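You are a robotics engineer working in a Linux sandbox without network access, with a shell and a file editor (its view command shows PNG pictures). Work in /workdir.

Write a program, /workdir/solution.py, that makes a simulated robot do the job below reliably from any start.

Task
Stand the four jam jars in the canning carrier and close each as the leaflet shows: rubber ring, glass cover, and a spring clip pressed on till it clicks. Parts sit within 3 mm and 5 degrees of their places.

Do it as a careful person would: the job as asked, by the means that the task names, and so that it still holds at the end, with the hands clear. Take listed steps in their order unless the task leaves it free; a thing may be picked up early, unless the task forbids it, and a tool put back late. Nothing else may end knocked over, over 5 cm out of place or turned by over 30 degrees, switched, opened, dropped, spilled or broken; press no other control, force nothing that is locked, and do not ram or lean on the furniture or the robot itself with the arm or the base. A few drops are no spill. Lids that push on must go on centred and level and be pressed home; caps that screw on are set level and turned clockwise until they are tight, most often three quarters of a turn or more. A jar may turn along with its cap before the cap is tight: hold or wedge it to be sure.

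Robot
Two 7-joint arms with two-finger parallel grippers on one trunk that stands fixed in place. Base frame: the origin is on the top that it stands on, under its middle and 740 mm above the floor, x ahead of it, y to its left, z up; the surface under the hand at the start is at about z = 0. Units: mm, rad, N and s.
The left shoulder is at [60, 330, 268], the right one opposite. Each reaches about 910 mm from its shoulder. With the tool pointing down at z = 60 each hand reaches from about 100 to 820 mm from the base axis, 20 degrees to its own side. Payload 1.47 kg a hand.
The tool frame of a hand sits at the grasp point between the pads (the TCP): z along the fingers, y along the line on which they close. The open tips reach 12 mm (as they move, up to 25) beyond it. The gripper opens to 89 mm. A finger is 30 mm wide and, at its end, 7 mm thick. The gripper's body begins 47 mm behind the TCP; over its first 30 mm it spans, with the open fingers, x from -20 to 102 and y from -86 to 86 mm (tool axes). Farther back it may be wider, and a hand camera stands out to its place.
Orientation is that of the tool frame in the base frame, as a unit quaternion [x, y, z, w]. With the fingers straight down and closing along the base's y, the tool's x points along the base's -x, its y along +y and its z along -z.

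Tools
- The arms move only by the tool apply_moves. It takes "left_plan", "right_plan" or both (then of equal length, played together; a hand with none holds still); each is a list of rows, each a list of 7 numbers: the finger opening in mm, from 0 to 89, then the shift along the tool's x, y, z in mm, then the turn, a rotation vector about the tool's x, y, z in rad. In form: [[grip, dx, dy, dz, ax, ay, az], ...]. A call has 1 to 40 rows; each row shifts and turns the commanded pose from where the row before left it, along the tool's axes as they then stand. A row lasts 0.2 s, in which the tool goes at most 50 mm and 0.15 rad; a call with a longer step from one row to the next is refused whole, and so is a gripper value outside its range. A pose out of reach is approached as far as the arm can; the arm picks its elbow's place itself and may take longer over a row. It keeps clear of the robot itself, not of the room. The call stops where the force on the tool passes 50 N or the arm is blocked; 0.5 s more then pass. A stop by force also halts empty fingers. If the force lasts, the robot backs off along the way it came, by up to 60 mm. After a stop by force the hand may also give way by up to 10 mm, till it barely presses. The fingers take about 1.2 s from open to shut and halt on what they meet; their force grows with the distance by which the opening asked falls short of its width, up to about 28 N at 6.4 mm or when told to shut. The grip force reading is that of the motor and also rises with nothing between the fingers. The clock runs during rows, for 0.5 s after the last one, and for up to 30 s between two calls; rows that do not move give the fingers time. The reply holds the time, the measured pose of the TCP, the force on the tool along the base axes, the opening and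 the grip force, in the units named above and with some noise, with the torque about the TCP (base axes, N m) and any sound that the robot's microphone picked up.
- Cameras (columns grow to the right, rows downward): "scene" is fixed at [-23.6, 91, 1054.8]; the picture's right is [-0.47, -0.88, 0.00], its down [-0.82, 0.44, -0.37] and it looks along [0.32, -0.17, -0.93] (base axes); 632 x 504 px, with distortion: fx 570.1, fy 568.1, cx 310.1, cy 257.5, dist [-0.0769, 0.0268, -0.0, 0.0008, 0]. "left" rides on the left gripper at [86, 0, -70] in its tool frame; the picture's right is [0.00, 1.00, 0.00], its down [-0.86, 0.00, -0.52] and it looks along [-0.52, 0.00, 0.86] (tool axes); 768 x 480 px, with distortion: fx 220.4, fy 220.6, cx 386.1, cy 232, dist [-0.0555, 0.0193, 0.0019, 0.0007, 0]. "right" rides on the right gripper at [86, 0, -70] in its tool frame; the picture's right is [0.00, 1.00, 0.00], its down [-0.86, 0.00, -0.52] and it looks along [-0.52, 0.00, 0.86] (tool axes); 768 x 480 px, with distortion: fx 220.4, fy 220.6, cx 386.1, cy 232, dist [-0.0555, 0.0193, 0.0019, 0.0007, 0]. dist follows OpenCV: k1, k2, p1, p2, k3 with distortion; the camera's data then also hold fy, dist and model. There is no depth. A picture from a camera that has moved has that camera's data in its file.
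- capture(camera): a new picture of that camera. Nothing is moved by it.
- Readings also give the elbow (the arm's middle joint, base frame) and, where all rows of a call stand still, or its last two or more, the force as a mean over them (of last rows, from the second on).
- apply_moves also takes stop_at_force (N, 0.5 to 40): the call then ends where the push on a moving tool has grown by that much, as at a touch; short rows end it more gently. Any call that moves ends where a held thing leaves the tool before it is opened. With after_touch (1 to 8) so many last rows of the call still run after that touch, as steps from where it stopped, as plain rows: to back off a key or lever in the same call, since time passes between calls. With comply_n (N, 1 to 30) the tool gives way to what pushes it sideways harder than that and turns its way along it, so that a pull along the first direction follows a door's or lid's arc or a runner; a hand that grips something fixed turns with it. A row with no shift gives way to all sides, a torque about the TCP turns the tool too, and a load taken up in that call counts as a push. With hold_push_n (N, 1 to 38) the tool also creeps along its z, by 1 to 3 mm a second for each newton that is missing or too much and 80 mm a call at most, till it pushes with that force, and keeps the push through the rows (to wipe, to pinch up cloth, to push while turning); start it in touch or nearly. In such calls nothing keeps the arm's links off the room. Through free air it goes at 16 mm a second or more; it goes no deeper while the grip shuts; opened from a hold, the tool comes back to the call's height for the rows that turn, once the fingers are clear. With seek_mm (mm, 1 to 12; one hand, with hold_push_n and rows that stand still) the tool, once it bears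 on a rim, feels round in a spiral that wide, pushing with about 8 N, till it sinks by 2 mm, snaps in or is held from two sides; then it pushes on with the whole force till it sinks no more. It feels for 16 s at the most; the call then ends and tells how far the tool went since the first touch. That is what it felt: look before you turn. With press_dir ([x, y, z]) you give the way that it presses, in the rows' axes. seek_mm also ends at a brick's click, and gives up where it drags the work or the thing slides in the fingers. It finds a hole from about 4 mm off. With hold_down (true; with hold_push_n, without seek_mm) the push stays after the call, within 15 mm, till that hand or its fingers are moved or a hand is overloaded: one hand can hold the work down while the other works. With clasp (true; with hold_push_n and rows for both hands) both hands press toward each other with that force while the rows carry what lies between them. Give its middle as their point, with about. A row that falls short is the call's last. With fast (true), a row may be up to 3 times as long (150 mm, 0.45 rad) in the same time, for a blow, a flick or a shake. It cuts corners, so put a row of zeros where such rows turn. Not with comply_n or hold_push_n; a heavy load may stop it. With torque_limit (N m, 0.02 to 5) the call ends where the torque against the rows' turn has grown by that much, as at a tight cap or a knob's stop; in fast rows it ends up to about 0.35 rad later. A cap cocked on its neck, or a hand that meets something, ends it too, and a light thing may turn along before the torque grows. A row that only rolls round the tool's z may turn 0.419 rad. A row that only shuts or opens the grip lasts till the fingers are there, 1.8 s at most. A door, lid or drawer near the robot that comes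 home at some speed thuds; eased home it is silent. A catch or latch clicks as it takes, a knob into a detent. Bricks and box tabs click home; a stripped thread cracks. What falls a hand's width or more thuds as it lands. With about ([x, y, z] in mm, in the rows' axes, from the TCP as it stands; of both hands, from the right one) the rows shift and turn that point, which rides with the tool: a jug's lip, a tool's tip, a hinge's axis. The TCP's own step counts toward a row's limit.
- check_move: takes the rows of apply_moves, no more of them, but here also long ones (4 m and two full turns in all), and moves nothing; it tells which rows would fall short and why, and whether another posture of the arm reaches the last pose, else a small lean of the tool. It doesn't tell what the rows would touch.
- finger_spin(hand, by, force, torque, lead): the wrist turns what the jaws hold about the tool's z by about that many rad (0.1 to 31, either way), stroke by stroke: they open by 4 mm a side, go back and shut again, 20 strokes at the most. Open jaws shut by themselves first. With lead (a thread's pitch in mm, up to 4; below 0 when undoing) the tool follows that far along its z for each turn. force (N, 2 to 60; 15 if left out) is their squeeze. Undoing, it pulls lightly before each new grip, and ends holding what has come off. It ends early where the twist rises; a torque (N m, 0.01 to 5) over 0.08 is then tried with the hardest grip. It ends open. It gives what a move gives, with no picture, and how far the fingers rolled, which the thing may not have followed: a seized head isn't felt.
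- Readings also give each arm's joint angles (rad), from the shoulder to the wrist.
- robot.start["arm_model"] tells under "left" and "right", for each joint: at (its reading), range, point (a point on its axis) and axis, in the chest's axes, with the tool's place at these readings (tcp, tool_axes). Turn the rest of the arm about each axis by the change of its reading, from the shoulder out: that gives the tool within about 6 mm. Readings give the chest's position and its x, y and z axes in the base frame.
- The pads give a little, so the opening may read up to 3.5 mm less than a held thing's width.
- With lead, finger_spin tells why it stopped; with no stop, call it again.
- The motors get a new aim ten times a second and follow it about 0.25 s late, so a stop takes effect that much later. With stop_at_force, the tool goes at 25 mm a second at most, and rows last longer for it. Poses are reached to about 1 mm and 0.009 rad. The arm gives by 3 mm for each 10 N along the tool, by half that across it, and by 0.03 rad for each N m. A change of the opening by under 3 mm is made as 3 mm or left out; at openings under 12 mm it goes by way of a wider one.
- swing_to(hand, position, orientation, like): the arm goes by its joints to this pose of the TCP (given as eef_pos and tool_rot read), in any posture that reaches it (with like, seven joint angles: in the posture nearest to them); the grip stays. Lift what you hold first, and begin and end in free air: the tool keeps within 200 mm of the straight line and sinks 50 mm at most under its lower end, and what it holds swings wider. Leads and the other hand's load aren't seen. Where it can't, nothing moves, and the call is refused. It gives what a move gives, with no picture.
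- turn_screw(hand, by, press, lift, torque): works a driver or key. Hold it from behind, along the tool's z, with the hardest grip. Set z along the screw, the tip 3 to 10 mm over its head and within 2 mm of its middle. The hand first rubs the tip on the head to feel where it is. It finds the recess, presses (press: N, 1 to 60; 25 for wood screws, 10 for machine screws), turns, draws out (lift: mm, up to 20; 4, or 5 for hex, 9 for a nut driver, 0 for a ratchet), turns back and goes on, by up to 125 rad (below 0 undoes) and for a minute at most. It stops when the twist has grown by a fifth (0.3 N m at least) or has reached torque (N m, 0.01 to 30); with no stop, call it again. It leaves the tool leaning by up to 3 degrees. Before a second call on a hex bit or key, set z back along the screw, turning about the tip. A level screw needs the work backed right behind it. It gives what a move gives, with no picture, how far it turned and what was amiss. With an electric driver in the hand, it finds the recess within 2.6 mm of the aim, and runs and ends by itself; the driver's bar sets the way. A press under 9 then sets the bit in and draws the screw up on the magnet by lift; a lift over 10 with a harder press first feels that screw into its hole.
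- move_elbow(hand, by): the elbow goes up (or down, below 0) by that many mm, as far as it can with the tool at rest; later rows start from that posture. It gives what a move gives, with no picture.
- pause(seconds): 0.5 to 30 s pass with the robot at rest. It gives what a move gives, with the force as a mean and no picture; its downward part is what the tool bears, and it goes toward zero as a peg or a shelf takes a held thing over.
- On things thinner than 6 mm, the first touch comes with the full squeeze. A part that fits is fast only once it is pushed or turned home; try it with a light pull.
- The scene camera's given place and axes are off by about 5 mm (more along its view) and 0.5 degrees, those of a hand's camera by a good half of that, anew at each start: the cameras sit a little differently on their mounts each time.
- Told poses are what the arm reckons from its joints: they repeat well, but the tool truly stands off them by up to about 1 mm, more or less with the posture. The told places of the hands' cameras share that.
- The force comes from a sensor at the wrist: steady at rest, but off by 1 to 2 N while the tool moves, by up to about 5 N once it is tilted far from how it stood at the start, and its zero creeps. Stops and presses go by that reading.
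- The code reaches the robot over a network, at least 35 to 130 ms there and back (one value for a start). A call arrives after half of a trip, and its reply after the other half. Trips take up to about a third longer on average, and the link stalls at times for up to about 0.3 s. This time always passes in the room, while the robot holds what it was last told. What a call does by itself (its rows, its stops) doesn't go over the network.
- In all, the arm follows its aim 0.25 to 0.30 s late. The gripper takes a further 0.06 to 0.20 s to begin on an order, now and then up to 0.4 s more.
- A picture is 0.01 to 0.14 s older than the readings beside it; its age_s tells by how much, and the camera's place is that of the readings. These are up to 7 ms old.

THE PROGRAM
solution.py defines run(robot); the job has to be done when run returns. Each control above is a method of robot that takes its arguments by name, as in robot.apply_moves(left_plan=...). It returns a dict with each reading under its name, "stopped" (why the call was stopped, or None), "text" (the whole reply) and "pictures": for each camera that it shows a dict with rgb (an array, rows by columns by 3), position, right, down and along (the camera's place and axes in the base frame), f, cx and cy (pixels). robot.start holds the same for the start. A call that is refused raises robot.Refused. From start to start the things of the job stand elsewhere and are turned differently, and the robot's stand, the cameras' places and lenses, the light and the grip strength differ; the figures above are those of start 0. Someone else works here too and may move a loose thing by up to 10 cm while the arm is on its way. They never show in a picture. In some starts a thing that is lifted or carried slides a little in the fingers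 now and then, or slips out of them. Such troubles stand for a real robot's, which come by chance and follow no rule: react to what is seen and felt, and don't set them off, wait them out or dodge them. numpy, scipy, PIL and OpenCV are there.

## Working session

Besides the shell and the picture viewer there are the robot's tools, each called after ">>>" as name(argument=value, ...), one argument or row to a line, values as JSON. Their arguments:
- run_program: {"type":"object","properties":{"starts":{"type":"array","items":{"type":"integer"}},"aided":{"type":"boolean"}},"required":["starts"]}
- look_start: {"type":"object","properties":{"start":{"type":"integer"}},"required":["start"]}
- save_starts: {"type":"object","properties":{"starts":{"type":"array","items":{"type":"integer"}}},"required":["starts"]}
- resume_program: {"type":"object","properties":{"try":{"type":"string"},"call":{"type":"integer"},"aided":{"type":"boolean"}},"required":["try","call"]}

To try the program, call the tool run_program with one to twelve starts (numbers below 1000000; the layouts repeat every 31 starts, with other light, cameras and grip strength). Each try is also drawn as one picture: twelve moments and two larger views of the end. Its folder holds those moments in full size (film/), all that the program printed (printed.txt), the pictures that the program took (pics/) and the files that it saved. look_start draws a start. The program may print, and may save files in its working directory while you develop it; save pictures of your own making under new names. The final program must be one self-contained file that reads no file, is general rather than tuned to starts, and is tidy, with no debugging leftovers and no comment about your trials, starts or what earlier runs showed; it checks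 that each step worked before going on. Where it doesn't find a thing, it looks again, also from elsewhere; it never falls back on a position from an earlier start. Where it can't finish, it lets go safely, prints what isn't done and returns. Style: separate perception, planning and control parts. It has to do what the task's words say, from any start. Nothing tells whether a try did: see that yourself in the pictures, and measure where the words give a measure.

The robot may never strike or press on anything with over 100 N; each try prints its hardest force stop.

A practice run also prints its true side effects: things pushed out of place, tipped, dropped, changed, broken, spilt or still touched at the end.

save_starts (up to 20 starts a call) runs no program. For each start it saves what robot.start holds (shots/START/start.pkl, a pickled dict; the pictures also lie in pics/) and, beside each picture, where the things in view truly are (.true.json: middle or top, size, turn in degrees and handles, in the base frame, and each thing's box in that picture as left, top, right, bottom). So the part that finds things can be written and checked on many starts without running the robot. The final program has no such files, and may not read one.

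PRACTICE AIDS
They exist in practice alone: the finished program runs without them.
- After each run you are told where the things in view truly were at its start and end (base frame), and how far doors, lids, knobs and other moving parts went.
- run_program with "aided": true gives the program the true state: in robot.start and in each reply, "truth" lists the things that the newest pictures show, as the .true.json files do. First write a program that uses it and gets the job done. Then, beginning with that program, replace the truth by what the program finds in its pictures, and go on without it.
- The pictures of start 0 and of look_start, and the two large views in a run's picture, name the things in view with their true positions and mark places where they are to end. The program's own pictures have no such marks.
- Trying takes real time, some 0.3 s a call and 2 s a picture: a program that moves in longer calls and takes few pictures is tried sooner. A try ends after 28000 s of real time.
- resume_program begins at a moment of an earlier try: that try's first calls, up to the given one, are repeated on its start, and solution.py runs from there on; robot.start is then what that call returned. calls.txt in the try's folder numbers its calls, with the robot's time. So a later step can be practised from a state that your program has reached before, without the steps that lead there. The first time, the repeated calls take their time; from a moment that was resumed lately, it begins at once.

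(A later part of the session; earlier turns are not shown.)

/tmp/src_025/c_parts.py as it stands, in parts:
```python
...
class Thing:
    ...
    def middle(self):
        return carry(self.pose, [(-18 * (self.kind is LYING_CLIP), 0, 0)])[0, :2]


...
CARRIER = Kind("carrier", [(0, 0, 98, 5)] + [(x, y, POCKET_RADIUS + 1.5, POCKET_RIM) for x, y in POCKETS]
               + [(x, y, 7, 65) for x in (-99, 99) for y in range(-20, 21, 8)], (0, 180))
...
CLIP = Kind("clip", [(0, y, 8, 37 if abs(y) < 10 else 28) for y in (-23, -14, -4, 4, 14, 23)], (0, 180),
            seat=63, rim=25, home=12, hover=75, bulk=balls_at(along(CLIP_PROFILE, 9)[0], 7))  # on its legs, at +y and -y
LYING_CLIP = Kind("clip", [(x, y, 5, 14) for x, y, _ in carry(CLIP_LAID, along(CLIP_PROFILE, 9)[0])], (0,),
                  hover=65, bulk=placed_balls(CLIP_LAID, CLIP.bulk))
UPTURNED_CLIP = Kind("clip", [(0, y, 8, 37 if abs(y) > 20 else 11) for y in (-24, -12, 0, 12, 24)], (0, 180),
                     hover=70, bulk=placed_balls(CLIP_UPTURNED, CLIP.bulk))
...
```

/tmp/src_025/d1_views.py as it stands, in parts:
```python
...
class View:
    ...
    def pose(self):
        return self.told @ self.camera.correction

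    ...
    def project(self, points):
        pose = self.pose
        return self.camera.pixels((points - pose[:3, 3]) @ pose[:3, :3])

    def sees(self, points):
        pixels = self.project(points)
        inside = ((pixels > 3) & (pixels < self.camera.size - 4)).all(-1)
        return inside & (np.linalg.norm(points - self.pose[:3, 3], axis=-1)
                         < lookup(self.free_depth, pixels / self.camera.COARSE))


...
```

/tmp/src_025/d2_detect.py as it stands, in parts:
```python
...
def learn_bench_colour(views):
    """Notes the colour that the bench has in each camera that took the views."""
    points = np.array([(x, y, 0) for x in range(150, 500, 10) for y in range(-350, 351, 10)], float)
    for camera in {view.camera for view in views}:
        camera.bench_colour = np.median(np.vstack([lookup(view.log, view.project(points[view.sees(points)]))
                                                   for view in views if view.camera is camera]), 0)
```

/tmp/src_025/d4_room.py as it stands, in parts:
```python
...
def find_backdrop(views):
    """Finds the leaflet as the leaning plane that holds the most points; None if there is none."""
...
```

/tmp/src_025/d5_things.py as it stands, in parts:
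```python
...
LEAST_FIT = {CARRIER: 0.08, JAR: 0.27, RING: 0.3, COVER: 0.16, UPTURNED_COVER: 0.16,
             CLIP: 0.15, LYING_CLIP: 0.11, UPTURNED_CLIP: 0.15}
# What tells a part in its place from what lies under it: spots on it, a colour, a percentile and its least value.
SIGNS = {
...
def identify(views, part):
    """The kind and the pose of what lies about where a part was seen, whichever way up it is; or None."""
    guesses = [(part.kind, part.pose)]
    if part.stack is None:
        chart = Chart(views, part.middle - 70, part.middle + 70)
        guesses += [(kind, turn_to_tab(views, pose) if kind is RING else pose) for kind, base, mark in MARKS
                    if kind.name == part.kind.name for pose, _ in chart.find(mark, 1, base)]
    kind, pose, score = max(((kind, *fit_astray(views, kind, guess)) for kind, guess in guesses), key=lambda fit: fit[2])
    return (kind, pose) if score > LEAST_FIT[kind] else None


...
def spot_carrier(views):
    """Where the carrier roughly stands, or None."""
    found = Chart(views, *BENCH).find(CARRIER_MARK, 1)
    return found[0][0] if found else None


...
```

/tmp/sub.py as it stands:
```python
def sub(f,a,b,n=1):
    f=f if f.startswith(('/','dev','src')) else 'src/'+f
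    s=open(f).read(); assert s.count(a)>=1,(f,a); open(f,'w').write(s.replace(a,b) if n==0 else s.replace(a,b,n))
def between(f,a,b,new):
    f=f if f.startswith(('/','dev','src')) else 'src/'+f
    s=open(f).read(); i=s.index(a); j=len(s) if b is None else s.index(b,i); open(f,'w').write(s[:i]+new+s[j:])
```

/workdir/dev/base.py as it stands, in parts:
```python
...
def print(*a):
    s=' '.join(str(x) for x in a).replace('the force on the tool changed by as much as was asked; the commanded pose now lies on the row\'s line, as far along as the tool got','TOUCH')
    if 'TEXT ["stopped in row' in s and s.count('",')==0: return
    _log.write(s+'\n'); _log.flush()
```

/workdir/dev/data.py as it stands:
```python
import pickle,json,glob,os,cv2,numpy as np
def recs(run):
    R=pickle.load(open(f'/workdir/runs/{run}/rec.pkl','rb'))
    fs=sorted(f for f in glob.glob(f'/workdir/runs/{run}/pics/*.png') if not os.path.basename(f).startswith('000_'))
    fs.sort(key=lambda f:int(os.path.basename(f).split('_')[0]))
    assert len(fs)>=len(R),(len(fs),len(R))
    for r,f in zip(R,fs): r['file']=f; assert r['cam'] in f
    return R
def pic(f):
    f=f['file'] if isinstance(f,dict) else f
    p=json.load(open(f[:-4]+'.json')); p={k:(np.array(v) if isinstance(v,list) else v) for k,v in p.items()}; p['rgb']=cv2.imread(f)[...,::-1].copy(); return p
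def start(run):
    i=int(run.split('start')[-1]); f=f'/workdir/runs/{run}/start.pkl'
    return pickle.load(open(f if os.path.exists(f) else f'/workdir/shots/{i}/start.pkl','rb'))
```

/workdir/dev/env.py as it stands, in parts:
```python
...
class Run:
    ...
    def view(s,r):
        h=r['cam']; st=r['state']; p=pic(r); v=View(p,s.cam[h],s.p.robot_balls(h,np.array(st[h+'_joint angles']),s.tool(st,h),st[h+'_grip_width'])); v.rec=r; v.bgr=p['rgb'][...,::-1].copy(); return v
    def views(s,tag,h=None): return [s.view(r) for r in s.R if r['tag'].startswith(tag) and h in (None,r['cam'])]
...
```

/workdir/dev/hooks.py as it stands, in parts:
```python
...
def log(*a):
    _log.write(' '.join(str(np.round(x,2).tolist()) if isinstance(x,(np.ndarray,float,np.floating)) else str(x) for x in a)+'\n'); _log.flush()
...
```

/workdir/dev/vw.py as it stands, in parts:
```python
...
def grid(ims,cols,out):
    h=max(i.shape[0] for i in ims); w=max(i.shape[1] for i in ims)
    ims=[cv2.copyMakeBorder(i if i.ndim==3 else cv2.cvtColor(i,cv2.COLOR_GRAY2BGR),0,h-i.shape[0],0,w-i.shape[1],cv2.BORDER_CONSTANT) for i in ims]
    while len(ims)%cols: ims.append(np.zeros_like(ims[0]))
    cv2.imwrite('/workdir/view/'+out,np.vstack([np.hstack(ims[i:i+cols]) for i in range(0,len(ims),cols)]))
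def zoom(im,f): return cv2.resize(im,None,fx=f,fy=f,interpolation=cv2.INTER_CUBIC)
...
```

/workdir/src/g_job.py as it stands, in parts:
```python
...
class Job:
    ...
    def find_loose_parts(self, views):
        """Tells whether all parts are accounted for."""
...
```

```bash
cd /workdir && cat src/d2_detect.py; grep -n -B9 'EXAM' runs/025_start112/log.txt | grep -E 'see|wide|tip|EXAM|capture' | head -30 | cut -c1-150; cat dev/show.py
```

```text
# ---- finding things: many views are laid over each other on a plane at the thing's height

@dataclass
class Mark:
    """How a kind of thing stands out: its colour at spots on it exceeds that at spots around it."""
    height: float
    colour: tuple  # weights of red, green and blue
    sides: list  # for each side of the thing, the spots on it and those around it
    turns: tuple
    least: float
    sure: float = np.inf  # how well the thing's outline must fit from afar to leave no doubt


def round_mark(height, colour, on, around, least, sure=np.inf):
    def quarter(radii, number):
        return np.vstack([circle(radius, 0, 48)[12 * number:12 * number + 12, :2] for radius in radii])
    return Mark(height, colour, [(quarter(on, side), quarter(around, side)) for side in range(4)], (0,), least, sure)


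def lying_clip_mark():
    sides = []
    for corners in ([(-3, 29), (-26, 29)], [(-26, 29), (-26, 11), (-35, 8), (-36, 0)]):
        points, directions = along(corners)
        aside = 11 * directions[:, ::-1] * [1, -1]
        sides += [(points * [1, side], np.vstack([points - aside, points + aside]) * [1, side]) for side in (1, -1)]
    return Mark(7, (-1, 0, 0.3), sides, tuple(range(0, 360, 10)), 0.05, 0.07)


def standing_clip_mark(height):
    sides = []
    for low, high in ((-27, -14), (14, 27)):
        points, _ = along([(0, low), (0, high)])
        sides.append((np.vstack([points + (x, 0) for x in (-3, 0, 3)]), np.vstack([points + (x, 0) for x in (-17, 17)])))
    return Mark(height, (-1, 0, 1), sides, tuple(range(0, 180, 10)), 0.15)


# Kind, the height at which it stands, and its mark.
CARRIER_MARK = round_mark(5, (-1, 0, 1), (70, 80, 90), (108, 115), 0.15)
RING_MARK = round_mark(2, (1, -1, 0), (23, 25), (12, 36), 0.15, 0.16)
MARKS = [
    (JAR, 0, round_mark(70, (0.15, -1, 0.7), (5, 10, 14), (30, 35), 0.15, 0.2)),
    (RING, RACK_TOP, RING_MARK),
    (RING, 0, RING_MARK),
    (COVER, 0, round_mark(9, (-1, 1, 0), (12, 18, 22), (33, 37), 0.13, 0.12)),
    (LYING_CLIP, 0, lying_clip_mark()),
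    (CLIP, 0, standing_clip_mark(28)),
    (UPTURNED_CLIP, 0, standing_clip_mark(10)),
]


class Chart:
    """A grid over a part of the bench."""
    STEP = 2.5

    def __init__(self, views, low, high):
        self.views, self.low = views, np.array(low, float)
        self.grid = np.stack(np.meshgrid(*(np.arange(a, b, self.STEP) for a, b in zip(low, high)), indexing="ij"), -1)

    def layer(self, height):
        """The colours on a plane, as they differ from the bench's; nearer views count for more."""
        points = np.dstack([self.grid, np.full(self.grid.shape[:2], height)]).astype(np.float32)
        total, weights = np.zeros(points.shape, np.float32), np.zeros(points.shape[:2], np.float32)
        for view in self.views:
            seen = view.sees(points)
            weight = (400 / np.linalg.norm(points[seen] - view.pose[:3, 3], axis=1)) ** 4
            total[seen] += weight[:, None] * (lookup(view.log, view.project(points[seen])) - view.camera.bench_colour)
            weights[seen] += weight
        nearest_seen = ndimage.distance_transform_edt(weights == 0, return_distances=False, return_indices=True)
        return (total / np.maximum(weights, 1e-9)[..., None])[tuple(nearest_seen)]

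    def kernel(self, on, around, turn):
        half = int(np.linalg.norm(around, axis=1).max() / self.STEP) + 2
        kernel = np.zeros((2 * half + 1, 2 * half + 1), np.float32)
        for spots, sign in ((on, 1), (around, -1)):
            cells = np.round(spots @ spin(turn)[:2, :2].T / self.STEP).astype(int) + half
            np.add.at(kernel, tuple(cells.T), sign / len(spots))
        return kernel

    def find(self, mark, count, base=0):
        """The poses at which all sides of the mark stand out best, each with its contrast."""
        image = blur(self.layer(base + mark.height) @ np.float32(mark.colour), 0.6)
        scores = np.array([np.min([cv2.filter2D(image, -1, self.kernel(on, around, turn)) for on, around in mark.sides], 0)
                           for turn in mark.turns])
        best, found = np.pad(scores.max(0)[12:-12, 12:-12], 12), []
        while len(found) < count and best.max() > mark.least:
            cell = np.unravel_index(best.argmax(), best.shape)
            found.append((shift(*self.grid[cell], base) @ spin(mark.turns[scores[(slice(None), *cell)].argmax()]), best[cell]))
            best[np.linalg.norm(self.grid - self.grid[cell], axis=2) < 45] = 0
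        return found


def learn_bench_colour(views):
    """Notes the colour that the bench has in each camera that took the views."""
    points = np.array([(x, y, 0) for x in range(150, 500, 10) for y in range(-350, 351, 10)], float)
    for camera in {view.camera for view in views}:
        camera.bench_colour = np.median(np.vstack([lookup(view.log, view.project(points[view.sees(points)]))
                                                   for view in views if view.camera is camera]), 0)
85-    tip  clip s 0.03 d [0.2, 0.1, 0.2] [-0.4, 0.2] err [88.3, -353.3, 0.6] yaw -41 tilt 90
86-    see  clip s 0.14 d [11.5, -7.4, 0.0] [0.0, 15.1] err [98.8, -352.5, 11.5] yaw 16 tilt 90
87-    wide clip s 0.17 d [-0.7, -0.3, -1.5] [0.0, 0.9] err [99.3, -353.0, 13.0] yaw 17 tilt 90
89-    tip  clip s 0.18 d [-0.6, -0.7, 0.3] [3.9, 0.3] err [98.4, -352.7, 13.2] yaw 17 tilt 90
90-    see  clip s 0.13 d [4.8, 12.0, 0.0] [0.0, 11.5] err [76.9, -361.7, 11.5] yaw 12 tilt 90
91-    wide clip s 0.15 d [-0.6, -0.0, -4.4] [0.0, 1.4] err [77.0, -362.2, 10.1] yaw 14 tilt 90
93-    tip  clip s 0.16 d [-0.2, 0.0, -0.4] [0.2, -0.1] err [77.1, -362.3, 9.8] yaw 14 tilt 90
94:EXAM UPTURNED_CLIP [682.0, -804.0] -> UPTURNED_CLIP [685.0, -817.0] z 0.0 lean 0.0
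103-86 capture right survey
104-    see  clip s 0.44 d [1.7, 1.0, 0.0] [0.0, 1.2] err [0.6, 0.0, -0.0] yaw 0 tilt 90
105-    wide clip s 0.44 d [0.1, 0.0, -2.2] [0.0, -0.0] err [0.7, 0.0, 0.8] yaw 0 tilt 90
107-    tip  clip s 0.45 d [0.1, 0.0, 0.1] [-0.5, -0.2] err [0.7, 0.0, 0.7] yaw -0 tilt 90
108-    see  clip s 0.44 d [-5.6, 1.7, 0.0] [0.0, 9.0] err [0.6, -0.0, -0.0] yaw -0 tilt 90
109-    wide clip s 0.44 d [0.1, -0.0, -2.2] [0.0, -0.0] err [0.7, -0.0, 0.8] yaw -0 tilt 90
111-    tip  clip s 0.45 d [-0.0, 0.1, -0.1] [-0.2, 0.2] err [0.7, 0.0, 0.6] yaw 0 tilt 90
112:EXAM LYING_CLIP [552.0, -479.0] -> LYING_CLIP [554.0, -478.0] z 0.0 lean 0.0
1607-    tip  clip s 0.03 d [0.2, -0.1, 0.0] [-0.8, 0.2] err [279.6, -630.9, -73.9] yaw 41
1608-    see  clip s 0.14 d [10.4, 6.4, 0.0] [0.0, 14.9] err [268.6, -633.4, -63.5] yaw 38
1609-    wide clip s 0.17 d [0.6, 0.3, -0.7] [0.0, -0.2] err [268.2, -632.8, -61.2] yaw 38
1611-    tip  clip s 0.17 d [-0.1, -0.0, -0.0] [-0.3, -0.2] err [268.5, -633.0, -61.3] yaw 37
1612-    see  clip s 0.16 d [0.2, 3.8, 0.0] [0.0, -19.7] err [292.3, -636.1, -63.5] yaw -37
1613-    wide clip s 0.18 d [-0.1, -1.0, -4.6] [0.0, -1.5] err [292.6, -637.0, -65.1] yaw -38
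1615-    tip  clip s 0.18 d [-0.1, -0.5, 0.0] [-0.0, 0.0] err [292.4, -636.7, -65.1] yaw -38
1616:EXAM UPTURNED_CLIP [675.0, -803.0] -> UPTURNED_CLIP [682.0, -817.0] z 0.0 lean 0.0
1698-    tip  clip s 0.03 d [0.2, -0.0, 0.1] [-0.7, -0.1] err [268.1, -629.4, -73.0] yaw -0
1699-    see  clip s 0.13 d [1.6, 5.0, 0.0] [0.0, 19.0] err [284.7, -642.9, -63.5] yaw 32
1700-    wide clip s 0.16 d [-0.1, 0.6, -4.8] [0.0, 5.3] err [284.1, -643.0, -65.3] yaw 37
1702-    tip  clip s 0.16 d [-0.2, -0.1, 0.0] [1.0, 0.6] err [283.9, -643.0, -65.3] yaw 38
1703-    see  clip s 0.17 d [12.2, -0.9, 0.0] [0.0, -0.7] err [286.1, -630.3, -63.5] yaw -8
1704-    wide clip s 0.18 d [0.0, -1.3, -8.5] [0.0, 0.7] err [287.2, -630.9, -69.0] yaw -7
"show.py run n1 n2 ... : pictures of capture calls with the fitted outlines (n or a-b; -r raw)"
exec(open('/workdir/dev/env.py').read())
ims=[]; raw='-r' in sys.argv; args=[a for a in sys.argv[1:] if a[0]!='-']; half=int(os.environ.get('HALF',70)); f=float(os.environ.get('F',2))
for a in args:
    if 'start' in a: r=Run(a); N=pickle.load(open(f'/workdir/runs/{a}/notes.pkl','rb')); continue
    lo,hi=map(int,(a.split('-')*2)[:2])
    for i,rec in enumerate(r.R):
        if lo<=rec['n']<=hi:
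            v=r.view(rec); ns=[n for n in N if n['rec']==i and n['what'] not in ('tip ','wide')]
            cs=[v.project(carry(n['pose'],(SEATED_OUTLINES if n.get('seated') else OUTLINES)[globals()[n['kind']]][:,:3])).mean(0) for n in ns if n['kind']!='CARRIER' or len(ns)==1]
            c=(np.mean(cs,0) if cs else np.array([386.,240])).round()
            im=zoom(cv2.getRectSubPix(v.bgr,(2*half+1,2*half+1),tuple(map(float,c))),f); im=(255*(im/255.)**0.75).astype(np.uint8)
            for n in ns*(not raw):
                g=Gauge(v,(SEATED_OUTLINES if n.get('seated') else OUTLINES)[globals()[n['kind']]],n['pose'],1e-4); P=v.project(carry(n['pose'],g.inner[::2]))
                for p in ((P-c+half+0.5)*f-0.5): cv2.circle(im,(int(p[0]*16),int(p[1]*16)),12,(0,255,255) if n['what']=='hand' else (0,255,0),-1,cv2.LINE_AA,4)
            cv2.putText(im,'%s:%d'%(r.name.split('start')[1],rec['n']),(3,12),0,0.45,(255,255,255)); ims.append(im)
grid(ims,min(len(ims),int(1450/ims[0].shape[1])),'a.png')
```

```bash
cd /workdir && sed -n 70,94p runs/025_start112/log.txt | grep capture; grep -B22 'EXAM CLIP' runs/025_start113/log.txt | grep capture;  grep -B22 'EXAM CLIP' runs/024_start115/log.txt | grep capture | head -6; grep -B22 'EXAM' runs/025_start107/log.txt | grep capture; grep -h EXAM runs/02[3-5]*/log.txt | cut -c1-100 | sort | uniq -c | sort -rn | head -50 | grep -i clip
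```

```text
71 capture right survey
74 capture right survey
77 capture right survey
65 capture left survey
72 capture right survey
75 capture right survey
78 capture right survey
73 capture right survey
76 capture right survey
79 capture right survey
92 capture right survey
95 capture right survey
98 capture right survey
792 capture right work
795 capture right work
857 capture right work
860 capture right work
      1 EXAM UPTURNED_CLIP [682.0, -804.0] -> UPTURNED_CLIP [685.0, -817.0] z 0.0 lean 0.0
      1 EXAM UPTURNED_CLIP [675.0, -803.0] -> UPTURNED_CLIP [682.0, -817.0] z 0.0 lean 0.0
      1 EXAM UPTURNED_CLIP [634.0, -802.0] -> UPTURNED_CLIP [617.0, -816.0] z 2.0 lean 0.0
      1 EXAM UPTURNED_CLIP [615.0, -806.0] -> UPTURNED_CLIP [613.0, -816.0] z 0.0 lean 0.0
      1 EXAM UPTURNED_CLIP [564.0, -805.0] -> UPTURNED_CLIP [571.0, -817.0] z 0.0 lean 0.0
      1 EXAM UPTURNED_CLIP [560.0, -804.0] -> UPTURNED_CLIP [566.0, -817.0] z 0.0 lean 0.0
      1 EXAM UPTURNED_CLIP [559.0, -804.0] -> UPTURNED_CLIP [566.0, -817.0] z 0.0 lean 0.0
      1 EXAM UPTURNED_CLIP [460.0, -576.0] -> UPTURNED_CLIP [459.0, -573.0] z 0.0 lean 0.0
      1 EXAM UPTURNED_CLIP [239.0, 139.0] -> UPTURNED_CLIP [239.0, 138.0] z 0.0 lean 0.0
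      1 EXAM UPTURNED_CLIP [118.0, -613.0] -> UPTURNED_CLIP [118.0, -616.0] z 0.0 lean 0.0
      1 EXAM LYING_CLIP [552.0, -479.0] -> LYING_CLIP [554.0, -478.0] z 0.0 lean 0.0
      1 EXAM LYING_CLIP [495.0, -574.0] -> LYING_CLIP [497.0, -573.0] z 0.0 lean 0.0
      1 EXAM LYING_CLIP [375.0, -666.0] -> LYING_CLIP [374.0, -665.0] z 0.0 lean 0.0
      1 EXAM LYING_CLIP [364.0, -609.0] -> LYING_CLIP [366.0, -610.0] z 0.0 lean 0.0
      1 EXAM LYING_CLIP [297.0, -717.0] -> LYING_CLIP [297.0, -717.0] z 0.0 lean 0.0
      1 EXAM LYING_CLIP [211.0, -763.0] -> LYING_CLIP [210.0, -763.0] z 0.0 lean 0.0
      1 EXAM LYING_CLIP [134.0, -195.0] -> LYING_CLIP [129.0, -195.0] z 0.0 lean 0.0
      1 EXAM CLIP [618.0, -74.0] -> CLIP [638.0, -82.0] z 11.95 lean 0.0
      1 EXAM CLIP [609.0, -412.0] -> CLIP [630.0, -415.0] z 6.6 lean 0.0
      1 EXAM CLIP [609.0, -411.0] -> CLIP [631.0, -402.0] z 3.7 lean 0.0
      1 EXAM CLIP [594.0, -874.0] -> CLIP [578.0, -896.0] z 14.05 lean 0.0
      1 EXAM CLIP [582.0, -875.0] -> CLIP [584.0, -892.0] z 6.3 lean 0.0
      1 EXAM CLIP [571.0, -875.0] -> CLIP [579.0, -899.0] z 16.4 lean 0.0
      1 EXAM CLIP [433.0, -553.0] -> CLIP [434.0, -553.0] z 0.0 lean 0.0
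      1 EXAM CLIP [249.0, -860.0] -> nothing
      1 EXAM CLIP [244.0, 825.0] -> nothing
      1 EXAM CLIP [243.0, 825.0] -> nothing
```

```bash
cd /workdir && HALF=70 F=1.7 python3 dev/show.py 025_start112 77 025_start113 78 024_start115 79 98 024_start94 $(grep -B22 'EXAM CLIP' runs/024_start94/log.txt | grep capture | tail -1 | cut -d' ' -f1) $(grep -B22 'EXAM UPT' runs/024_start94/log.txt | grep capture | tail -1 | cut -d' ' -f1) 025_start107 795 860 024_start123 $(grep -B22 'EXAM UPT' runs/024_start123/log.txt | grep capture | tail -1 | cut -d' ' -f1); grep -h -B12 'EXAM' runs/02[3-5]*/log.txt | awk '/^    see  clip/{if($4>m)m=$4} /EXAM/{print m, $0; m=0}' | grep -i clip | cut -c1-90 | sort -n; grep STOCK runs/024_start94/log.txt | head -1 | cut -c400-700
```

```text
0.05 EXAM CLIP [249.0, -860.0] -> nothing
0.1 EXAM CLIP [243.0, 825.0] -> nothing
0.12 EXAM CLIP [244.0, 825.0] -> nothing
0.12 EXAM CLIP [571.0, -875.0] -> CLIP [579.0, -899.0] z 16.4 lean 0.0
0.13 EXAM CLIP [594.0, -874.0] -> CLIP [578.0, -896.0] z 14.05 lean 0.0
0.14 EXAM UPTURNED_CLIP [682.0, -804.0] -> UPTURNED_CLIP [685.0, -817.0] z 0.0 lean 0.0
0.15 EXAM CLIP [582.0, -875.0] -> CLIP [584.0, -892.0] z 6.3 lean 0.0
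0.16 EXAM UPTURNED_CLIP [615.0, -806.0] -> UPTURNED_CLIP [613.0, -816.0] z 0.0 lean 0.0
0.16 EXAM UPTURNED_CLIP [675.0, -803.0] -> UPTURNED_CLIP [682.0, -817.0] z 0.0 lean 0.0
0.17 EXAM UPTURNED_CLIP [559.0, -804.0] -> UPTURNED_CLIP [566.0, -817.0] z 0.0 lean 0.0
0.17 EXAM UPTURNED_CLIP [634.0, -802.0] -> UPTURNED_CLIP [617.0, -816.0] z 2.0 lean 0.0
0.18 EXAM UPTURNED_CLIP [560.0, -804.0] -> UPTURNED_CLIP [566.0, -817.0] z 0.0 lean 0.0
0.18 EXAM UPTURNED_CLIP [564.0, -805.0] -> UPTURNED_CLIP [571.0, -817.0] z 0.0 lean 0.0
0.19 EXAM UPTURNED_CLIP [118.0, -613.0] -> UPTURNED_CLIP [118.0, -616.0] z 0.0 lean 0.0
0.29 EXAM CLIP [609.0, -411.0] -> CLIP [631.0, -402.0] z 3.7 lean 0.0
0.29 EXAM CLIP [609.0, -412.0] -> CLIP [630.0, -415.0] z 6.6 lean 0.0
0.3 EXAM CLIP [618.0, -74.0] -> CLIP [638.0, -82.0] z 11.95 lean 0.0
0.42 EXAM LYING_CLIP [134.0, -195.0] -> LYING_CLIP [129.0, -195.0] z 0.0 lean 0.0
0.44 EXAM LYING_CLIP [364.0, -609.0] -> LYING_CLIP [366.0, -610.0] z 0.0 lean 0.0
0.44 EXAM LYING_CLIP [552.0, -479.0] -> LYING_CLIP [554.0, -478.0] z 0.0 lean 0.0
0.46 EXAM UPTURNED_CLIP [239.0, 139.0] -> UPTURNED_CLIP [239.0, 138.0] z 0.0 lean 0.0
0.47 EXAM LYING_CLIP [495.0, -574.0] -> LYING_CLIP [497.0, -573.0] z 0.0 lean 0.0
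0.48 EXAM CLIP [433.0, -553.0] -> CLIP [434.0, -553.0] z 0.0 lean 0.0
0.48 EXAM LYING_CLIP [211.0, -763.0] -> LYING_CLIP [210.0, -763.0] z 0.0 lean 0.0
0.48 EXAM LYING_CLIP [297.0, -717.0] -> LYING_CLIP [297.0, -717.0] z 0.0 lean 0.0
0.48 EXAM LYING_CLIP [375.0, -666.0] -> LYING_CLIP [374.0, -665.0] z 0.0 lean 0.0
0.5 EXAM UPTURNED_CLIP [460.0, -576.0] -> UPTURNED_CLIP [459.0, -573.0] z 0.0 lean 0.0
 -413, 0, -43), ('clipU', 118, -616, 0, 110)] carrier [278.74, 39.9] 117.03 leaflet [619.12, 48.35]
```

View /workdir/view/a.png

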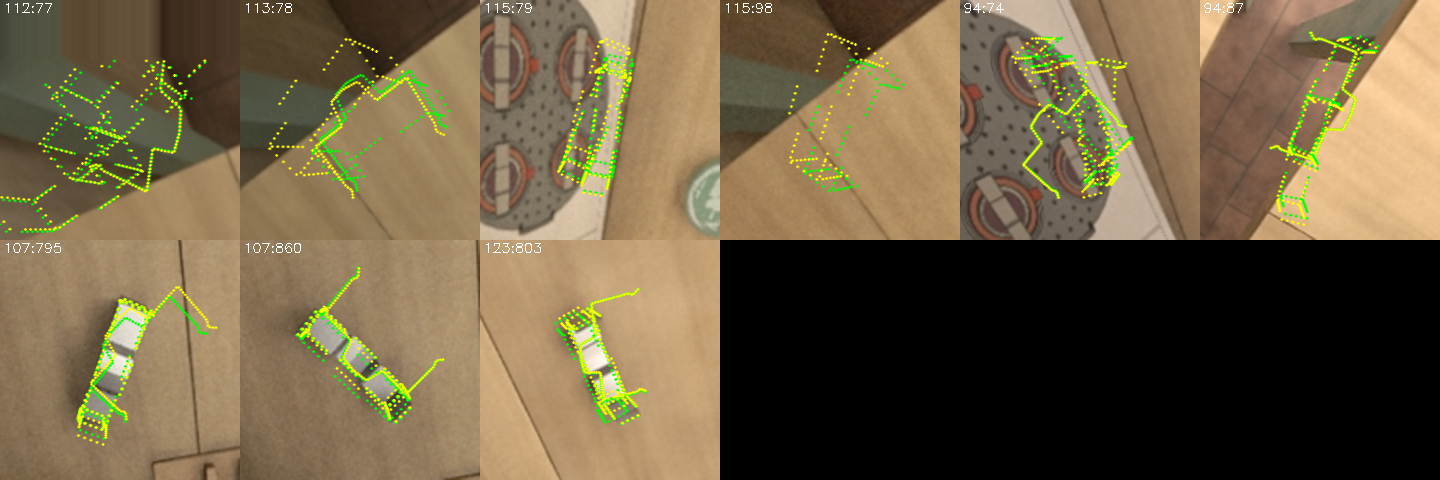

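```bash
cd /workdir && cat dev/t_stock.py; python3 - <<'EOF'
import glob,re,numpy as np
D={}
for f in sorted(glob.glob('runs/02[2-5]*/log.txt')):
    for l in open(f):
        m=re.match(r'\s+(see) +(\w+) s ([0-9.]+) .* err (\[.*?\])(.*)',l)
        if m and np.linalg.norm(eval(m[4]))<3.5: D.setdefault((m[2],'90' in m[5]),{}).setdefault(f.split('/')[1][4:],[]).append(float(m[3]))
for k,v in D.items():
    a=np.concatenate(list(v.values())); print(k,len(a),np.percentile(a,[0,1,5,50]).round(2),'lowest run medians',sorted((round(float(np.median(x)),2),r) for r,x in v.items())[:3])
EOF
```

```text
"first stock-taking offline, without close looks"
exec(open('/workdir/dev/env.py').read())
for run in runs(sys.argv[1]):
    r=Run(run); V=r.views('survey')[:12]; learn_bench_colour(V)
    job=Job.__new__(Job); job.world,job.planner,job.misses=r.w,r.p,[]
    r.w.room=find_backdrop(V) or r.w.room; r.w.carrier=Thing(CARRIER,spot_carrier(V))
    job.arm=lambda h:h
    def ex(arm,part): print('   exam',arm,part.kind.name,part.middle.round()); return False
    job.examine=ex; t0=time.process_time()
    print(run,job.find_loose_parts(V),[(t.kind.name,*t.middle.round().astype(int).tolist()) for t in r.w.loose if t.kind.name=='clip'],round(time.process_time()-t0),flush=True)
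('jar', False) 781 [0.3  0.37 0.42 0.5 ] lowest run medians [(0.42, 'start106'), (0.44, 'start112'), (0.44, 'start115')]
('carrier', False) 468 [0.2  0.21 0.31 0.42] lowest run medians [(0.36, 'start112'), (0.36, 'start69'), (0.37, 'start47')]
('ring', False) 753 [0.39 0.44 0.47 0.54] lowest run medians [(0.49, 'start69'), (0.51, 'start115'), (0.51, 'start47')]
('cover', False) 729 [0.17 0.21 0.24 0.32] lowest run medians [(0.28, 'start47'), (0.28, 'start69'), (0.3, 'start112')]
('clip', True) 442 [0.11 0.19 0.31 0.54] lowest run medians [(0.41, 'start112'), (0.41, 'start74'), (0.48, 'start47')]
('clip', False) 370 [0.31 0.35 0.36 0.44] lowest run medians [(0.39, 'start42'), (0.4, 'start69'), (0.41, 'start106')]
```

```bash
cd /workdir && python3 - <<'EOF'
exec(open('dev/sub.py').read())
sub('src/d5_things.py','''CLIP: 0.15, LYING_CLIP: 0.11, UPTURNED_CLIP: 0.15}
''','''CLIP: 0.25, LYING_CLIP: 0.11, UPTURNED_CLIP: 0.25}
CLEAR_FIT = {"jar": 0.3, "ring": 0.35, "cover": 0.18, "clip": 0.31}  # when seen from several sides
''')
sub('src/d5_things.py','''    return (kind, pose) if score > LEAST_FIT[kind] else None''','''    return (kind, pose) if score > CLEAR_FIT[kind.name] else None''')
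EOF
cat > dev/t_stock.py <<'EOF'
"first stock-taking offline, without close looks"
exec(open('/workdir/dev/env.py').read())
for run in sum((runs(p) for p in sys.argv[1:]),[]):
    r=Run(run); V=r.views('survey')[:12]; learn_bench_colour(V)
    job=Job.__new__(Job); job.world,job.planner,job.misses=r.w,r.p,[]
    r.w.room=find_backdrop(V) or r.w.room; r.w.carrier=Thing(CARRIER,spot_carrier(V))
    job.arm=lambda h:h; out=[]
    T=[np.array(t['centre'][:2]) for q in r.R for t in q['truth'] or [] if 'clip' in t['name'] and t['centre'][2]<8]
    def ex(arm,part):
        ok=min(np.linalg.norm(part.middle-t) for t in T)<25
        out.append('%s%s%s'%('+' if ok else '-',part.kind.name[:2]+'S'*(part.kind is CLIP)+'U'*(part.kind is UPTURNED_CLIP),part.middle.round().astype(int).tolist())); return ok
    job.examine=ex; t0=time.process_time()
    print(run,job.find_loose_parts(V),*out,flush=True)
EOF
(python3 dev/t_stock.py '022*' '024*' > /tmp/s1.txt &  python3 dev/t_stock.py '023*' '025*' > /tmp/s2.txt; wait); cat /tmp/s1.txt /tmp/s2.txt | awk 'NF>2 || /False/'
```

```text
022_start42 True +cl[372, -665]
024_start102 True -clS[244, 825] +cl[297, -717]
024_start115 True +cl[211, -763] -clS[609, -412] -clS[582, -875] -clS[643, -866] -clS[530, -869] +cl[407, -737]
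024_start94 False -cl[637, -279] -clS[618, -74] -clU[118, -613] -clU[554, -610] -clS[481, -594]
023_start68 True +cl[495, -574]
023_start73 True +cl[375, -666]
025_start107 True +cl[391, -638]
025_start112 True +cl[552, -479] +cl[364, -610]
025_start113 True +cl[371, -703]
```

```bash
cd /workdir && cat src/a_geometry.py src/b_body.py | grep -v '^$' | head -215
```

```text
"""Stand four jam jars in the canning carrier and close each with ring, cover and clip.
The file has five parts: geometry, the robot's body, perception, planning and control.
Lengths are in mm; angles are in degrees, except for those of the joints.
"""
import contextlib
import copy
import functools
import heapq
import itertools
from dataclasses import dataclass, field, replace
import cv2
import numpy as np
from scipy import ndimage
from scipy.optimize import least_squares
from scipy.spatial import ConvexHull, cKDTree
from scipy.spatial.transform import Rotation
# ======================================================================================
# Geometry: poses are 4 x 4 matrices; a part's frame lies in the middle of its underside
# ======================================================================================
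inv = np.linalg.inv
def shift(x=0.0, y=0.0, z=0.0):
    pose = np.eye(4)
    pose[:3, 3] = x, y, z
    return pose
def _turn(degrees, i, j):
    c, s = np.cos(np.radians(degrees)), np.sin(np.radians(degrees))
    pose = np.eye(4)
    pose[i, i], pose[i, j], pose[j, i], pose[j, j] = c, -s, s, c
    return pose
def roll(degrees):
    return _turn(degrees, 1, 2)
def pitch(degrees):
    return _turn(degrees, 2, 0)
def spin(degrees):
    return _turn(degrees, 0, 1)
def rigid(position, rotation):
    pose = shift(*position)
    pose[:3, :3] = rotation.as_matrix()
    return pose
def carry(pose, points):
    """Points given in the frame of a pose, or of each of several, in the outer frame."""
    return np.asarray(points, float) @ np.swapaxes(pose[..., :3, :3], -1, -2) + pose[..., None, :3, 3]
def heading(pose):
    return np.degrees(np.arctan2(pose[1, 0], pose[0, 0]))
def wrap(degrees, period=360):
    return (degrees + period / 2) % period - period / 2
def apart(a, b):
    """Distance between two poses as seen from above."""
    return float(np.hypot(*(a[:2, 3] - b[:2, 3])))
def misfit(a, b):
    """How far two upright poses are apart, and by how much their headings differ."""
    return apart(a, b), abs(wrap(heading(a) - heading(b)))
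def circle(radius, z, count=72):
    angles = np.linspace(0, 2 * np.pi, count, endpoint=False)
    return np.c_[radius * np.cos(angles), radius * np.sin(angles), np.full(count, z)]
def along(corners, spacing=1.5):
    """Points spread along a line through the corners, and the line's direction at each."""
    corners = np.array(corners, float)
    points, directions = [], []
    for a, b in zip(corners, corners[1:]):
        count = max(1, round(np.linalg.norm(b - a) / spacing))
        points += [a + (b - a) * (index + 0.5) / count for index in range(count)]
        directions += [(b - a) / np.linalg.norm(b - a)] * count
    return np.array(points), np.array(directions)
def balls_at(centres, radius):
    return np.c_[centres, np.full(len(centres), radius)]
def placed_balls(poses, balls):
    balls = np.asarray(balls, float)
    centres = carry(poses, balls[:, :3])
    return np.concatenate([centres, np.broadcast_to(balls[:, 3:], centres.shape[:-1] + (1,))], -1)
def ball_gaps(balls, others):
    """For each set of balls, its least distance from the other balls."""
    a, b = balls.astype(np.float32), np.swapaxes(others, -1, -2).astype(np.float32)
    squares = ((a[..., :3] ** 2).sum(-1, keepdims=True) + (b[..., :3, :] ** 2).sum(-2, keepdims=True)
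               - 2 * a[..., :3] @ b[..., :3, :])
    return (np.sqrt(np.maximum(squares, 0)) - a[..., 3:] - b[..., 3:, :]).min((1, 2))
DOWNWARD = roll(180)  # fingers straight down, camera on the side of +x
# ======================================================================================
# The robot's body: kinematics and shape
# ======================================================================================
HANDS = ("left", "right")
FINGER_HALF_WIDTH = 15
WRIST_BEHIND = 247
# The camera pole between the arms, as balls (x, y, z, radius): clamp, plate and rod.
POLE = np.array([(x, y, 22, 22) for x, y, _ in circle(29, 0, 10)] + [(0, 0, 55, 40), (-85, 0, 95, 35)]
                + [(x, y, 89, 14) for x in range(-58, 63, 20) for y in (-12, 12)]
                + [(-5 - 0.22 * min(z - 100, 650), 0, z, 26) for z in range(110, 1000, 30)], float)
def other(hand):
    return HANDS[1 - HANDS.index(hand)]
def tip_reach(opening):
    """How far the fingertips stand beyond the TCP; they swing forward as they shut."""
    return np.sqrt(55 ** 2 - (opening / 2 - 8.9) ** 2) - 29.8
def hand_balls(opening):
    """Balls (x, y, z, radius) in the tool's frame that fill fingers, gripper and camera."""
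    finger = [(12, 3.5, 3.5, 3.5), (11, 4.5, 11, 4.5), (10, 5.5, 21, 5.5), (8, 8, 34, 8),
              (3, 16, 48, 13), (0, 25, 62, 16), (0, 27, 78, 17)]
    balls = [(x, side * (opening / 2 + out), tip_reach(opening) - back, radius)
             for side in (-1, 1) for half, out, back, radius in finger for x in sorted({-half, 0, half})]
    body = [(0, -25, -78, 30), (0, 25, -78, 30), (0, -18, -115, 38), (0, 18, -115, 38), (0, 0, -160, 44),
            (0, 0, -200, 48), (0, 0, -245, 52), (-40, 0, -85, 18)]
    camera = [(94, -10, -74, 15), (94, 10, -74, 15), (77, -10, -84, 15), (77, 10, -84, 15), (55, 0, -105, 20)]
    return np.array(balls + body + camera)
class Chain:
    """Kinematics of one arm; every method works on many postures at once."""
    def __init__(self, start, hand):
        model, chest = start["arm_model"][hand], np.array(start["chest position"])
        self.rest, self.limits = np.array(model["at"]), np.array(model["range"])
        self.points = np.array(model["point"]) + chest
        self.axes = np.array(model["axis"]) / np.linalg.norm(model["axis"], axis=1)[:, None]
        self.tool = rigid(model["tcp"] + chest, Rotation.from_matrix(np.transpose(model["tool_axes"])))
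        self.shoulder = self.points[0]
        self.sense = np.sign(self.axes[0, 2])
    def forward(self, postures):
        """The tool's poses, and a point on each joint's axis and the axis itself."""
        pose = np.tile(np.eye(4), (len(postures), 1, 1))
        points, axes = [], []
        for joint, (point, axis) in enumerate(zip(self.points, self.axes)):
            points.append(pose[:, :3, :3] @ point + pose[:, :3, 3])
            axes.append(pose[:, :3, :3] @ axis)
            step = np.tile(np.eye(4), (len(postures), 1, 1))
            step[:, :3, :3] = Rotation.from_rotvec(np.outer(postures[:, joint] - self.rest[joint], axis)).as_matrix()
            step[:, :3, 3] = point - step[:, :3, :3] @ point
            pose = pose @ step
        return pose @ self.tool, np.stack(points, 1), np.stack(axes, 1)
    def seeds(self, poses):
        """Elbow-up postures that point at the poses."""
        wrist = poses[:, :2, 3] - WRIST_BEHIND * poses[:, :2, 2] - self.shoulder[:2]
        postures = np.tile([0, 0.2, 0, 2.0, 0, np.pi - 2.2, 0], (len(poses), 1))
        postures[:, 0] = self.sense * np.arctan2(wrist[:, 1], wrist[:, 0])
        rest = np.swapaxes(self.forward(postures)[0], 1, 2) @ poses
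        postures[:, 6] = self.sense * np.arctan2(rest[:, 1, 0] - rest[:, 0, 1], rest[:, 0, 0] + rest[:, 1, 1])
        return postures
    def solve(self, poses, seeds=None):
        """Postures near the seeds that reach the poses, and which of them do so well inside the limits."""
        postures = self.seeds(poses) if seeds is None else seeds.copy()
        mobility = np.array([1, 1, 0.1, 1, 0.6, 1, 1])
        searching = np.arange(len(poses))
        for _ in range(40):
            tool, points, axes = self.forward(postures[searching])
            goal = poses[searching]
            twist = Rotation.from_matrix(goal[:, :3, :3] @ np.swapaxes(tool[:, :3, :3], 1, 2)).as_rotvec()
            error = np.c_[goal[:, :3, 3] - tool[:, :3, 3], 200 * twist]
            jacobian = np.concatenate([np.cross(axes, tool[:, None, :3, 3] - points), 200 * axes], 2)
            weighted = jacobian * mobility[:, None]
            damped = np.swapaxes(jacobian, 1, 2) @ weighted + 25 * np.eye(6)
            step = (weighted @ np.linalg.solve(damped, error[..., None]))[..., 0]
            postures[searching] += step * 0.4 / np.maximum(np.abs(step).max(1, keepdims=True), 0.4)
            postures[:, 3] = np.clip(postures[:, 3], 0.65, self.limits[3, 1] - 0.07)
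            searching = searching[np.abs(error).max(1) > 0.2]
            if not len(searching):
                break
        postures = (postures + np.pi) % (2 * np.pi) - np.pi
        good = ((postures > self.limits[:, 0] + 0.06) & (postures < self.limits[:, 1] - 0.06)).all(1)
        good[searching] = False
        return postures, good
    def link_balls(self, points, axes):
        """Balls that fill the upper arm and the forearm, whose motors sit to one side of the joints."""
        shoulder, bend, elbow, wrist = (points[:, joint] for joint in (0, 2, 3, 4))
        aside = axes * self.sense
        upper, fore = bend - shoulder, wrist - elbow
        centres = ([shoulder + t * upper + out * aside[:, 1] for t, out in ((0, 72), (0.3, 76), (0.45, 15), (0.65, 0))]
                   + [(shoulder + 0.7 * upper + elbow) / 2, elbow, elbow - 58 * aside[:, 3]]
                   + [wrist - back * aside[:, 4] for back in (0, 60, 120, 180)]
                   + [elbow + 0.25 * fore - 55 * aside[:, 3], wrist - 220 * aside[:, 4] - 15 * aside[:, 3]]
                   + [wrist - back * aside[:, 4] - 45 * aside[:, 5] for back in (0, 70)])
        return np.concatenate([np.stack(centres, 1), np.full((len(points), len(centres), 1), 57)], 2)
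    def column_balls(self):
        """Balls that fill the column under the shoulder."""
        x, y, top = self.shoulder
        return np.array([[x, y, z, 54] for z in np.arange(20, top - 40, 20)] + [[x, y, 0, 66], [x, y, top, 62]])
    def keep_out(self):
        """Balls round the column that the robot lets no hand into."""
        x, y, top = self.shoulder
        return np.array([[x, y, z, np.interp(z, (60, 120, 240, top), (83, 73, 72, 66))] for z in np.arange(20, top, 15)])
```

```bash
cd /workdir && sed -n 1,110p src/d1_views.py | grep -v '^$'
```

```text
# ======================================================================================
# Perception
# ======================================================================================
def told_pose(picture):
    axes = np.transpose([picture["right"], picture["down"], picture["along"]])
    return rigid(picture["position"], Rotation.from_matrix(axes))
def blur(image, sigma):
    return cv2.GaussianBlur(image, (0, 0), sigma)
def lookup(image, pixels):
    """An image's values at pixels given as an array of (column, row)."""
    flat = np.asarray(pixels, np.float32).reshape(-1, 2)
    padded = np.resize(flat, (len(flat) // 1024 + 1, 1024, 2))
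    values = cv2.remap(image, padded, None, cv2.INTER_LINEAR, borderMode=cv2.BORDER_REPLICATE)
    return values.reshape(-1, *image.shape[2:])[:len(flat)].reshape(np.shape(pixels)[:-1] + image.shape[2:])
class HandCamera:
    """A hand's camera: its lens, where it is told to sit, and the correction found for that."""
    COARSE = 3
    def __init__(self, picture, tool):
        self.mount = inv(tool) @ told_pose(picture)
        self.correction = np.eye(4)
        self.bench_colour = None
        self.focus = np.array([picture["f"], picture.get("fy", picture["f"])])
        self.middle = np.array([picture["cx"], picture["cy"]])
        self.distortion = np.array(picture.get("dist", np.zeros(5)), float)
        self.size = np.array(picture["rgb"].shape[1::-1])
        pixels = np.stack(np.meshgrid(*(np.arange(0.0, side, self.COARSE) for side in self.size)), -1)
        self.coarse_rays = self.rays(pixels.reshape(-1, 2)).reshape(*pixels.shape[:2], 3).astype(np.float32)
    def rays(self, pixels):
        flat = cv2.undistortPoints(((pixels - self.middle) / self.focus)[:, None], np.eye(3), self.distortion)[:, 0]
        rays = np.c_[flat, np.ones(len(flat))]
        return rays / np.linalg.norm(rays, axis=1, keepdims=True)
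    def pixels(self, points):
        """Where points given in the camera's frame appear."""
        x, y = np.moveaxis(np.clip(points[..., :2] / np.maximum(points[..., 2:], 1), -3, 3), -1, 0)
        k1, k2, p1, p2, k3 = self.distortion
        r2 = x * x + y * y
        scale = 1 + r2 * (k1 + r2 * (k2 + r2 * k3))
        bent = np.stack([x * scale + 2 * p1 * x * y + p2 * (r2 + 2 * x * x),
                         y * scale + 2 * p2 * x * y + p1 * (r2 + 2 * y * y)], -1)
        return bent * self.focus + self.middle
class View:
    """A picture, with the balls of the robot that stand in its way."""
    def __init__(self, picture, camera, in_the_way):
        self.camera, self.told = camera, told_pose(picture)
        self.log = np.log(picture["rgb"].astype(np.float32) + 6)
        self.brightness = self.log.mean(2)
        self.free_depth = self._depth_of(in_the_way)
    def _depth_of(self, balls):
        centres, radii = carry(inv(self.pose), balls[:, :3]).astype(np.float32), (1.1 * balls[:, 3] + 1).astype(np.float32)
        depth = np.full(self.camera.coarse_rays.shape[:2], 1e4, np.float32)
        for centre, radius in zip(centres, radii):
            if centre @ centre > 45 ** 2:
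                along = self.camera.coarse_rays @ centre
                np.minimum(depth, along, out=depth, where=(along > 0) & (centre @ centre - along ** 2 < radius ** 2))
        return depth
    def past(self, balls):
        """The same view with these balls in its way as well."""
        view = copy.copy(self)
        view.free_depth = np.minimum(self.free_depth, self._depth_of(balls))
        return view
    @property
    def pose(self):
        return self.told @ self.camera.correction
    @property
    def tool(self):
        return self.told @ inv(self.camera.mount)
    def project(self, points):
        pose = self.pose
        return self.camera.pixels((points - pose[:3, 3]) @ pose[:3, :3])
    def sees(self, points):
        pixels = self.project(points)
        inside = ((pixels > 3) & (pixels < self.camera.size - 4)).all(-1)
        return inside & (np.linalg.norm(points - self.pose[:3, 3], axis=-1)
                         < lookup(self.free_depth, pixels / self.camera.COARSE))
# ---- the carrier, whose pattern of holes also serves to calibrate the hands' cameras
HOLES = np.vstack([circle(94.5 * (0.16 * ring - 0.04 - 0.02 * (ring == 6)), 5.8, 6 * ring) for ring in range(1, 7)])
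def dot_image(view):
    return blur(view.brightness, 3) - blur(view.brightness, 1.3)
def dots(view):
    """The middles of small dark spots."""
    image = dot_image(view)
    rows, columns = np.nonzero(((image == cv2.dilate(image, np.ones((5, 5)))) & (image > 0.04))[1:-1, 1:-1])
    rows, columns = rows + 1, columns + 1
```

```bash
cd /workdir && ./lg 025_start110 915 965 130 | grep -v -E '^ (wide|tip)' | sed -E 's/ +aim.*//' | head -12; python3 - <<'EOF'
exec(open('/workdir/dev/env.py').read())
r=Run('025_start110'); ims=[]
for rec in r.R:
    T=[t for t in rec['truth'] or [] if 'cover' in t['name'] and 20<t['centre'][2]<50]
    if T and len(ims)<18:
        v=r.view(rec); c=np.array(T[0]['centre']); d=np.linalg.norm(v.pose[:3,3]-c)
        if not ims: print(T[0])
        if d<300 and v.sees(c[None])[0]:
            p=v.project(c[None])[0].round(); im=zoom(cv2.getRectSubPix(v.bgr,(141,141),tuple(map(float,p))),1.7); cv2.putText(im,str(rec['n']),(3,12),0,0.45,(255,255,255)); ims.append(im)
grid(ims[:12],6,'a.png')
EOF
```

```text
498 cap
 see cover s 0.33 d [0.5,0.4,0] [0,0] err [1,1.4,0]
499 a r [389,236.2,24.1] F [-0.2,0.2,0.4] w72
500 cap
 see cover s 0.34 d [-0.3,-0.1,0] [0,0] err [0.8,1.1,0]
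501 a r [388.9,236.3,24.3] F [-0.3,0.3,0.7] w54.4 
502 a r [388.7,236.5,85] F [0,0.4,-0.1] w54.4
503 cap
 hand cover s 0.31 d [-0.3,-0.5,-0.2] [0,0] err [1.1,1.1,-0.6]
504 swing r [463.9,11.7,158.1] F [-0.3,0.2,-0.3] w54.1 dq 0.01 
505 swing r [414.8,-183.7,164.7] F [0.1,-0.7,-0.2] w43.2 dq 0.06 STOP stopped (right hand): the held thing left the tool; the comm
{'name': 'glass cover', 'centre': [408.0, -156.0, 32.0], 'size': [55.0, 55.0, 12.0], 'yaw': 0.0, 'tilt': 101, 'foot_top_z': [-6.0, 71.0]}
{'name': 'glass cover', 'centre': [408.0, -156.0, 32.0], 'size': [55.0, 55.0, 12.0], 'yaw': 0.0, 'tilt': 101, 'foot_top_z': [-6.0, 71.0]}
{'name': 'glass cover', 'centre': [408.0, -156.0, 32.0], 'size': [55.0, 55.0, 12.0], 'yaw': 0.0, 'tilt': 101, 'foot_top_z': [-6.0, 71.0]}
{'name': 'glass cover', 'centre': [408.0, -156.0, 32.0], 'size': [55.0, 55.0, 12.0], 'yaw': 0.0, 'tilt': 101, 'foot_top_z': [-6.0, 71.0]}
{'name': 'glass cover', 'centre': [408.0, -156.0, 32.0], 'size': [55.0, 55.0, 12.0], 'yaw': 0.0, 'tilt': 101, 'foot_top_z': [-6.0, 71.0]}
{'name': 'glass cover', 'centre': [408.0, -156.0, 32.0], 'size': [55.0, 55.0, 12.0], 'yaw': 0.0, 'tilt': 101, 'foot_top_z': [-6.0, 71.0]}
{'name': 'glass cover', 'centre': [408.0, -156.0, 32.0], 'size': [55.0, 55.0, 12.0], 'yaw': 0.0, 'tilt': 101, 'foot_top_z': [-6.0, 71.0]}
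{'name': 'glass cover', 'centre': [408.0, -156.0, 32.0], 'size': [55.0, 55.0, 12.0], 'yaw': 0.0, 'tilt': 101, 'foot_top_z': [-6.0, 71.0]}
{'name': 'glass cover', 'centre': [408.0, -156.0, 32.0], 'size': [55.0, 55.0, 12.0], 'yaw': 0.0, 'tilt': 101, 'foot_top_z': [-6.0, 71.0]}
{'name': 'glass cover', 'centre': [408.0, -156.0, 32.0], 'size': [55.0, 55.0, 12.0], 'yaw': 0.0, 'tilt': 101, 'foot_top_z': [-6.0, 71.0]}
{'name': 'glass cover', 'centre': [408.0, -156.0, 32.0], 'size': [55.0, 55.0, 12.0], 'yaw': 0.0, 'tilt': 101, 'foot_top_z': [-6.0, 71.0]}
{'name': 'glass cover', 'centre': [408.0, -156.0, 32.0], 'size': [55.0, 55.0, 12.0], 'yaw': 0.0, 'tilt': 101, 'foot_top_z': [-6.0, 71.0]}
{'name': 'glass cover', 'centre': [408.0, -156.0, 32.0], 'size': [55.0, 55.0, 12.0], 'yaw': 0.0, 'tilt': 101, 'foot_top_z': [-6.0, 71.0]}
```

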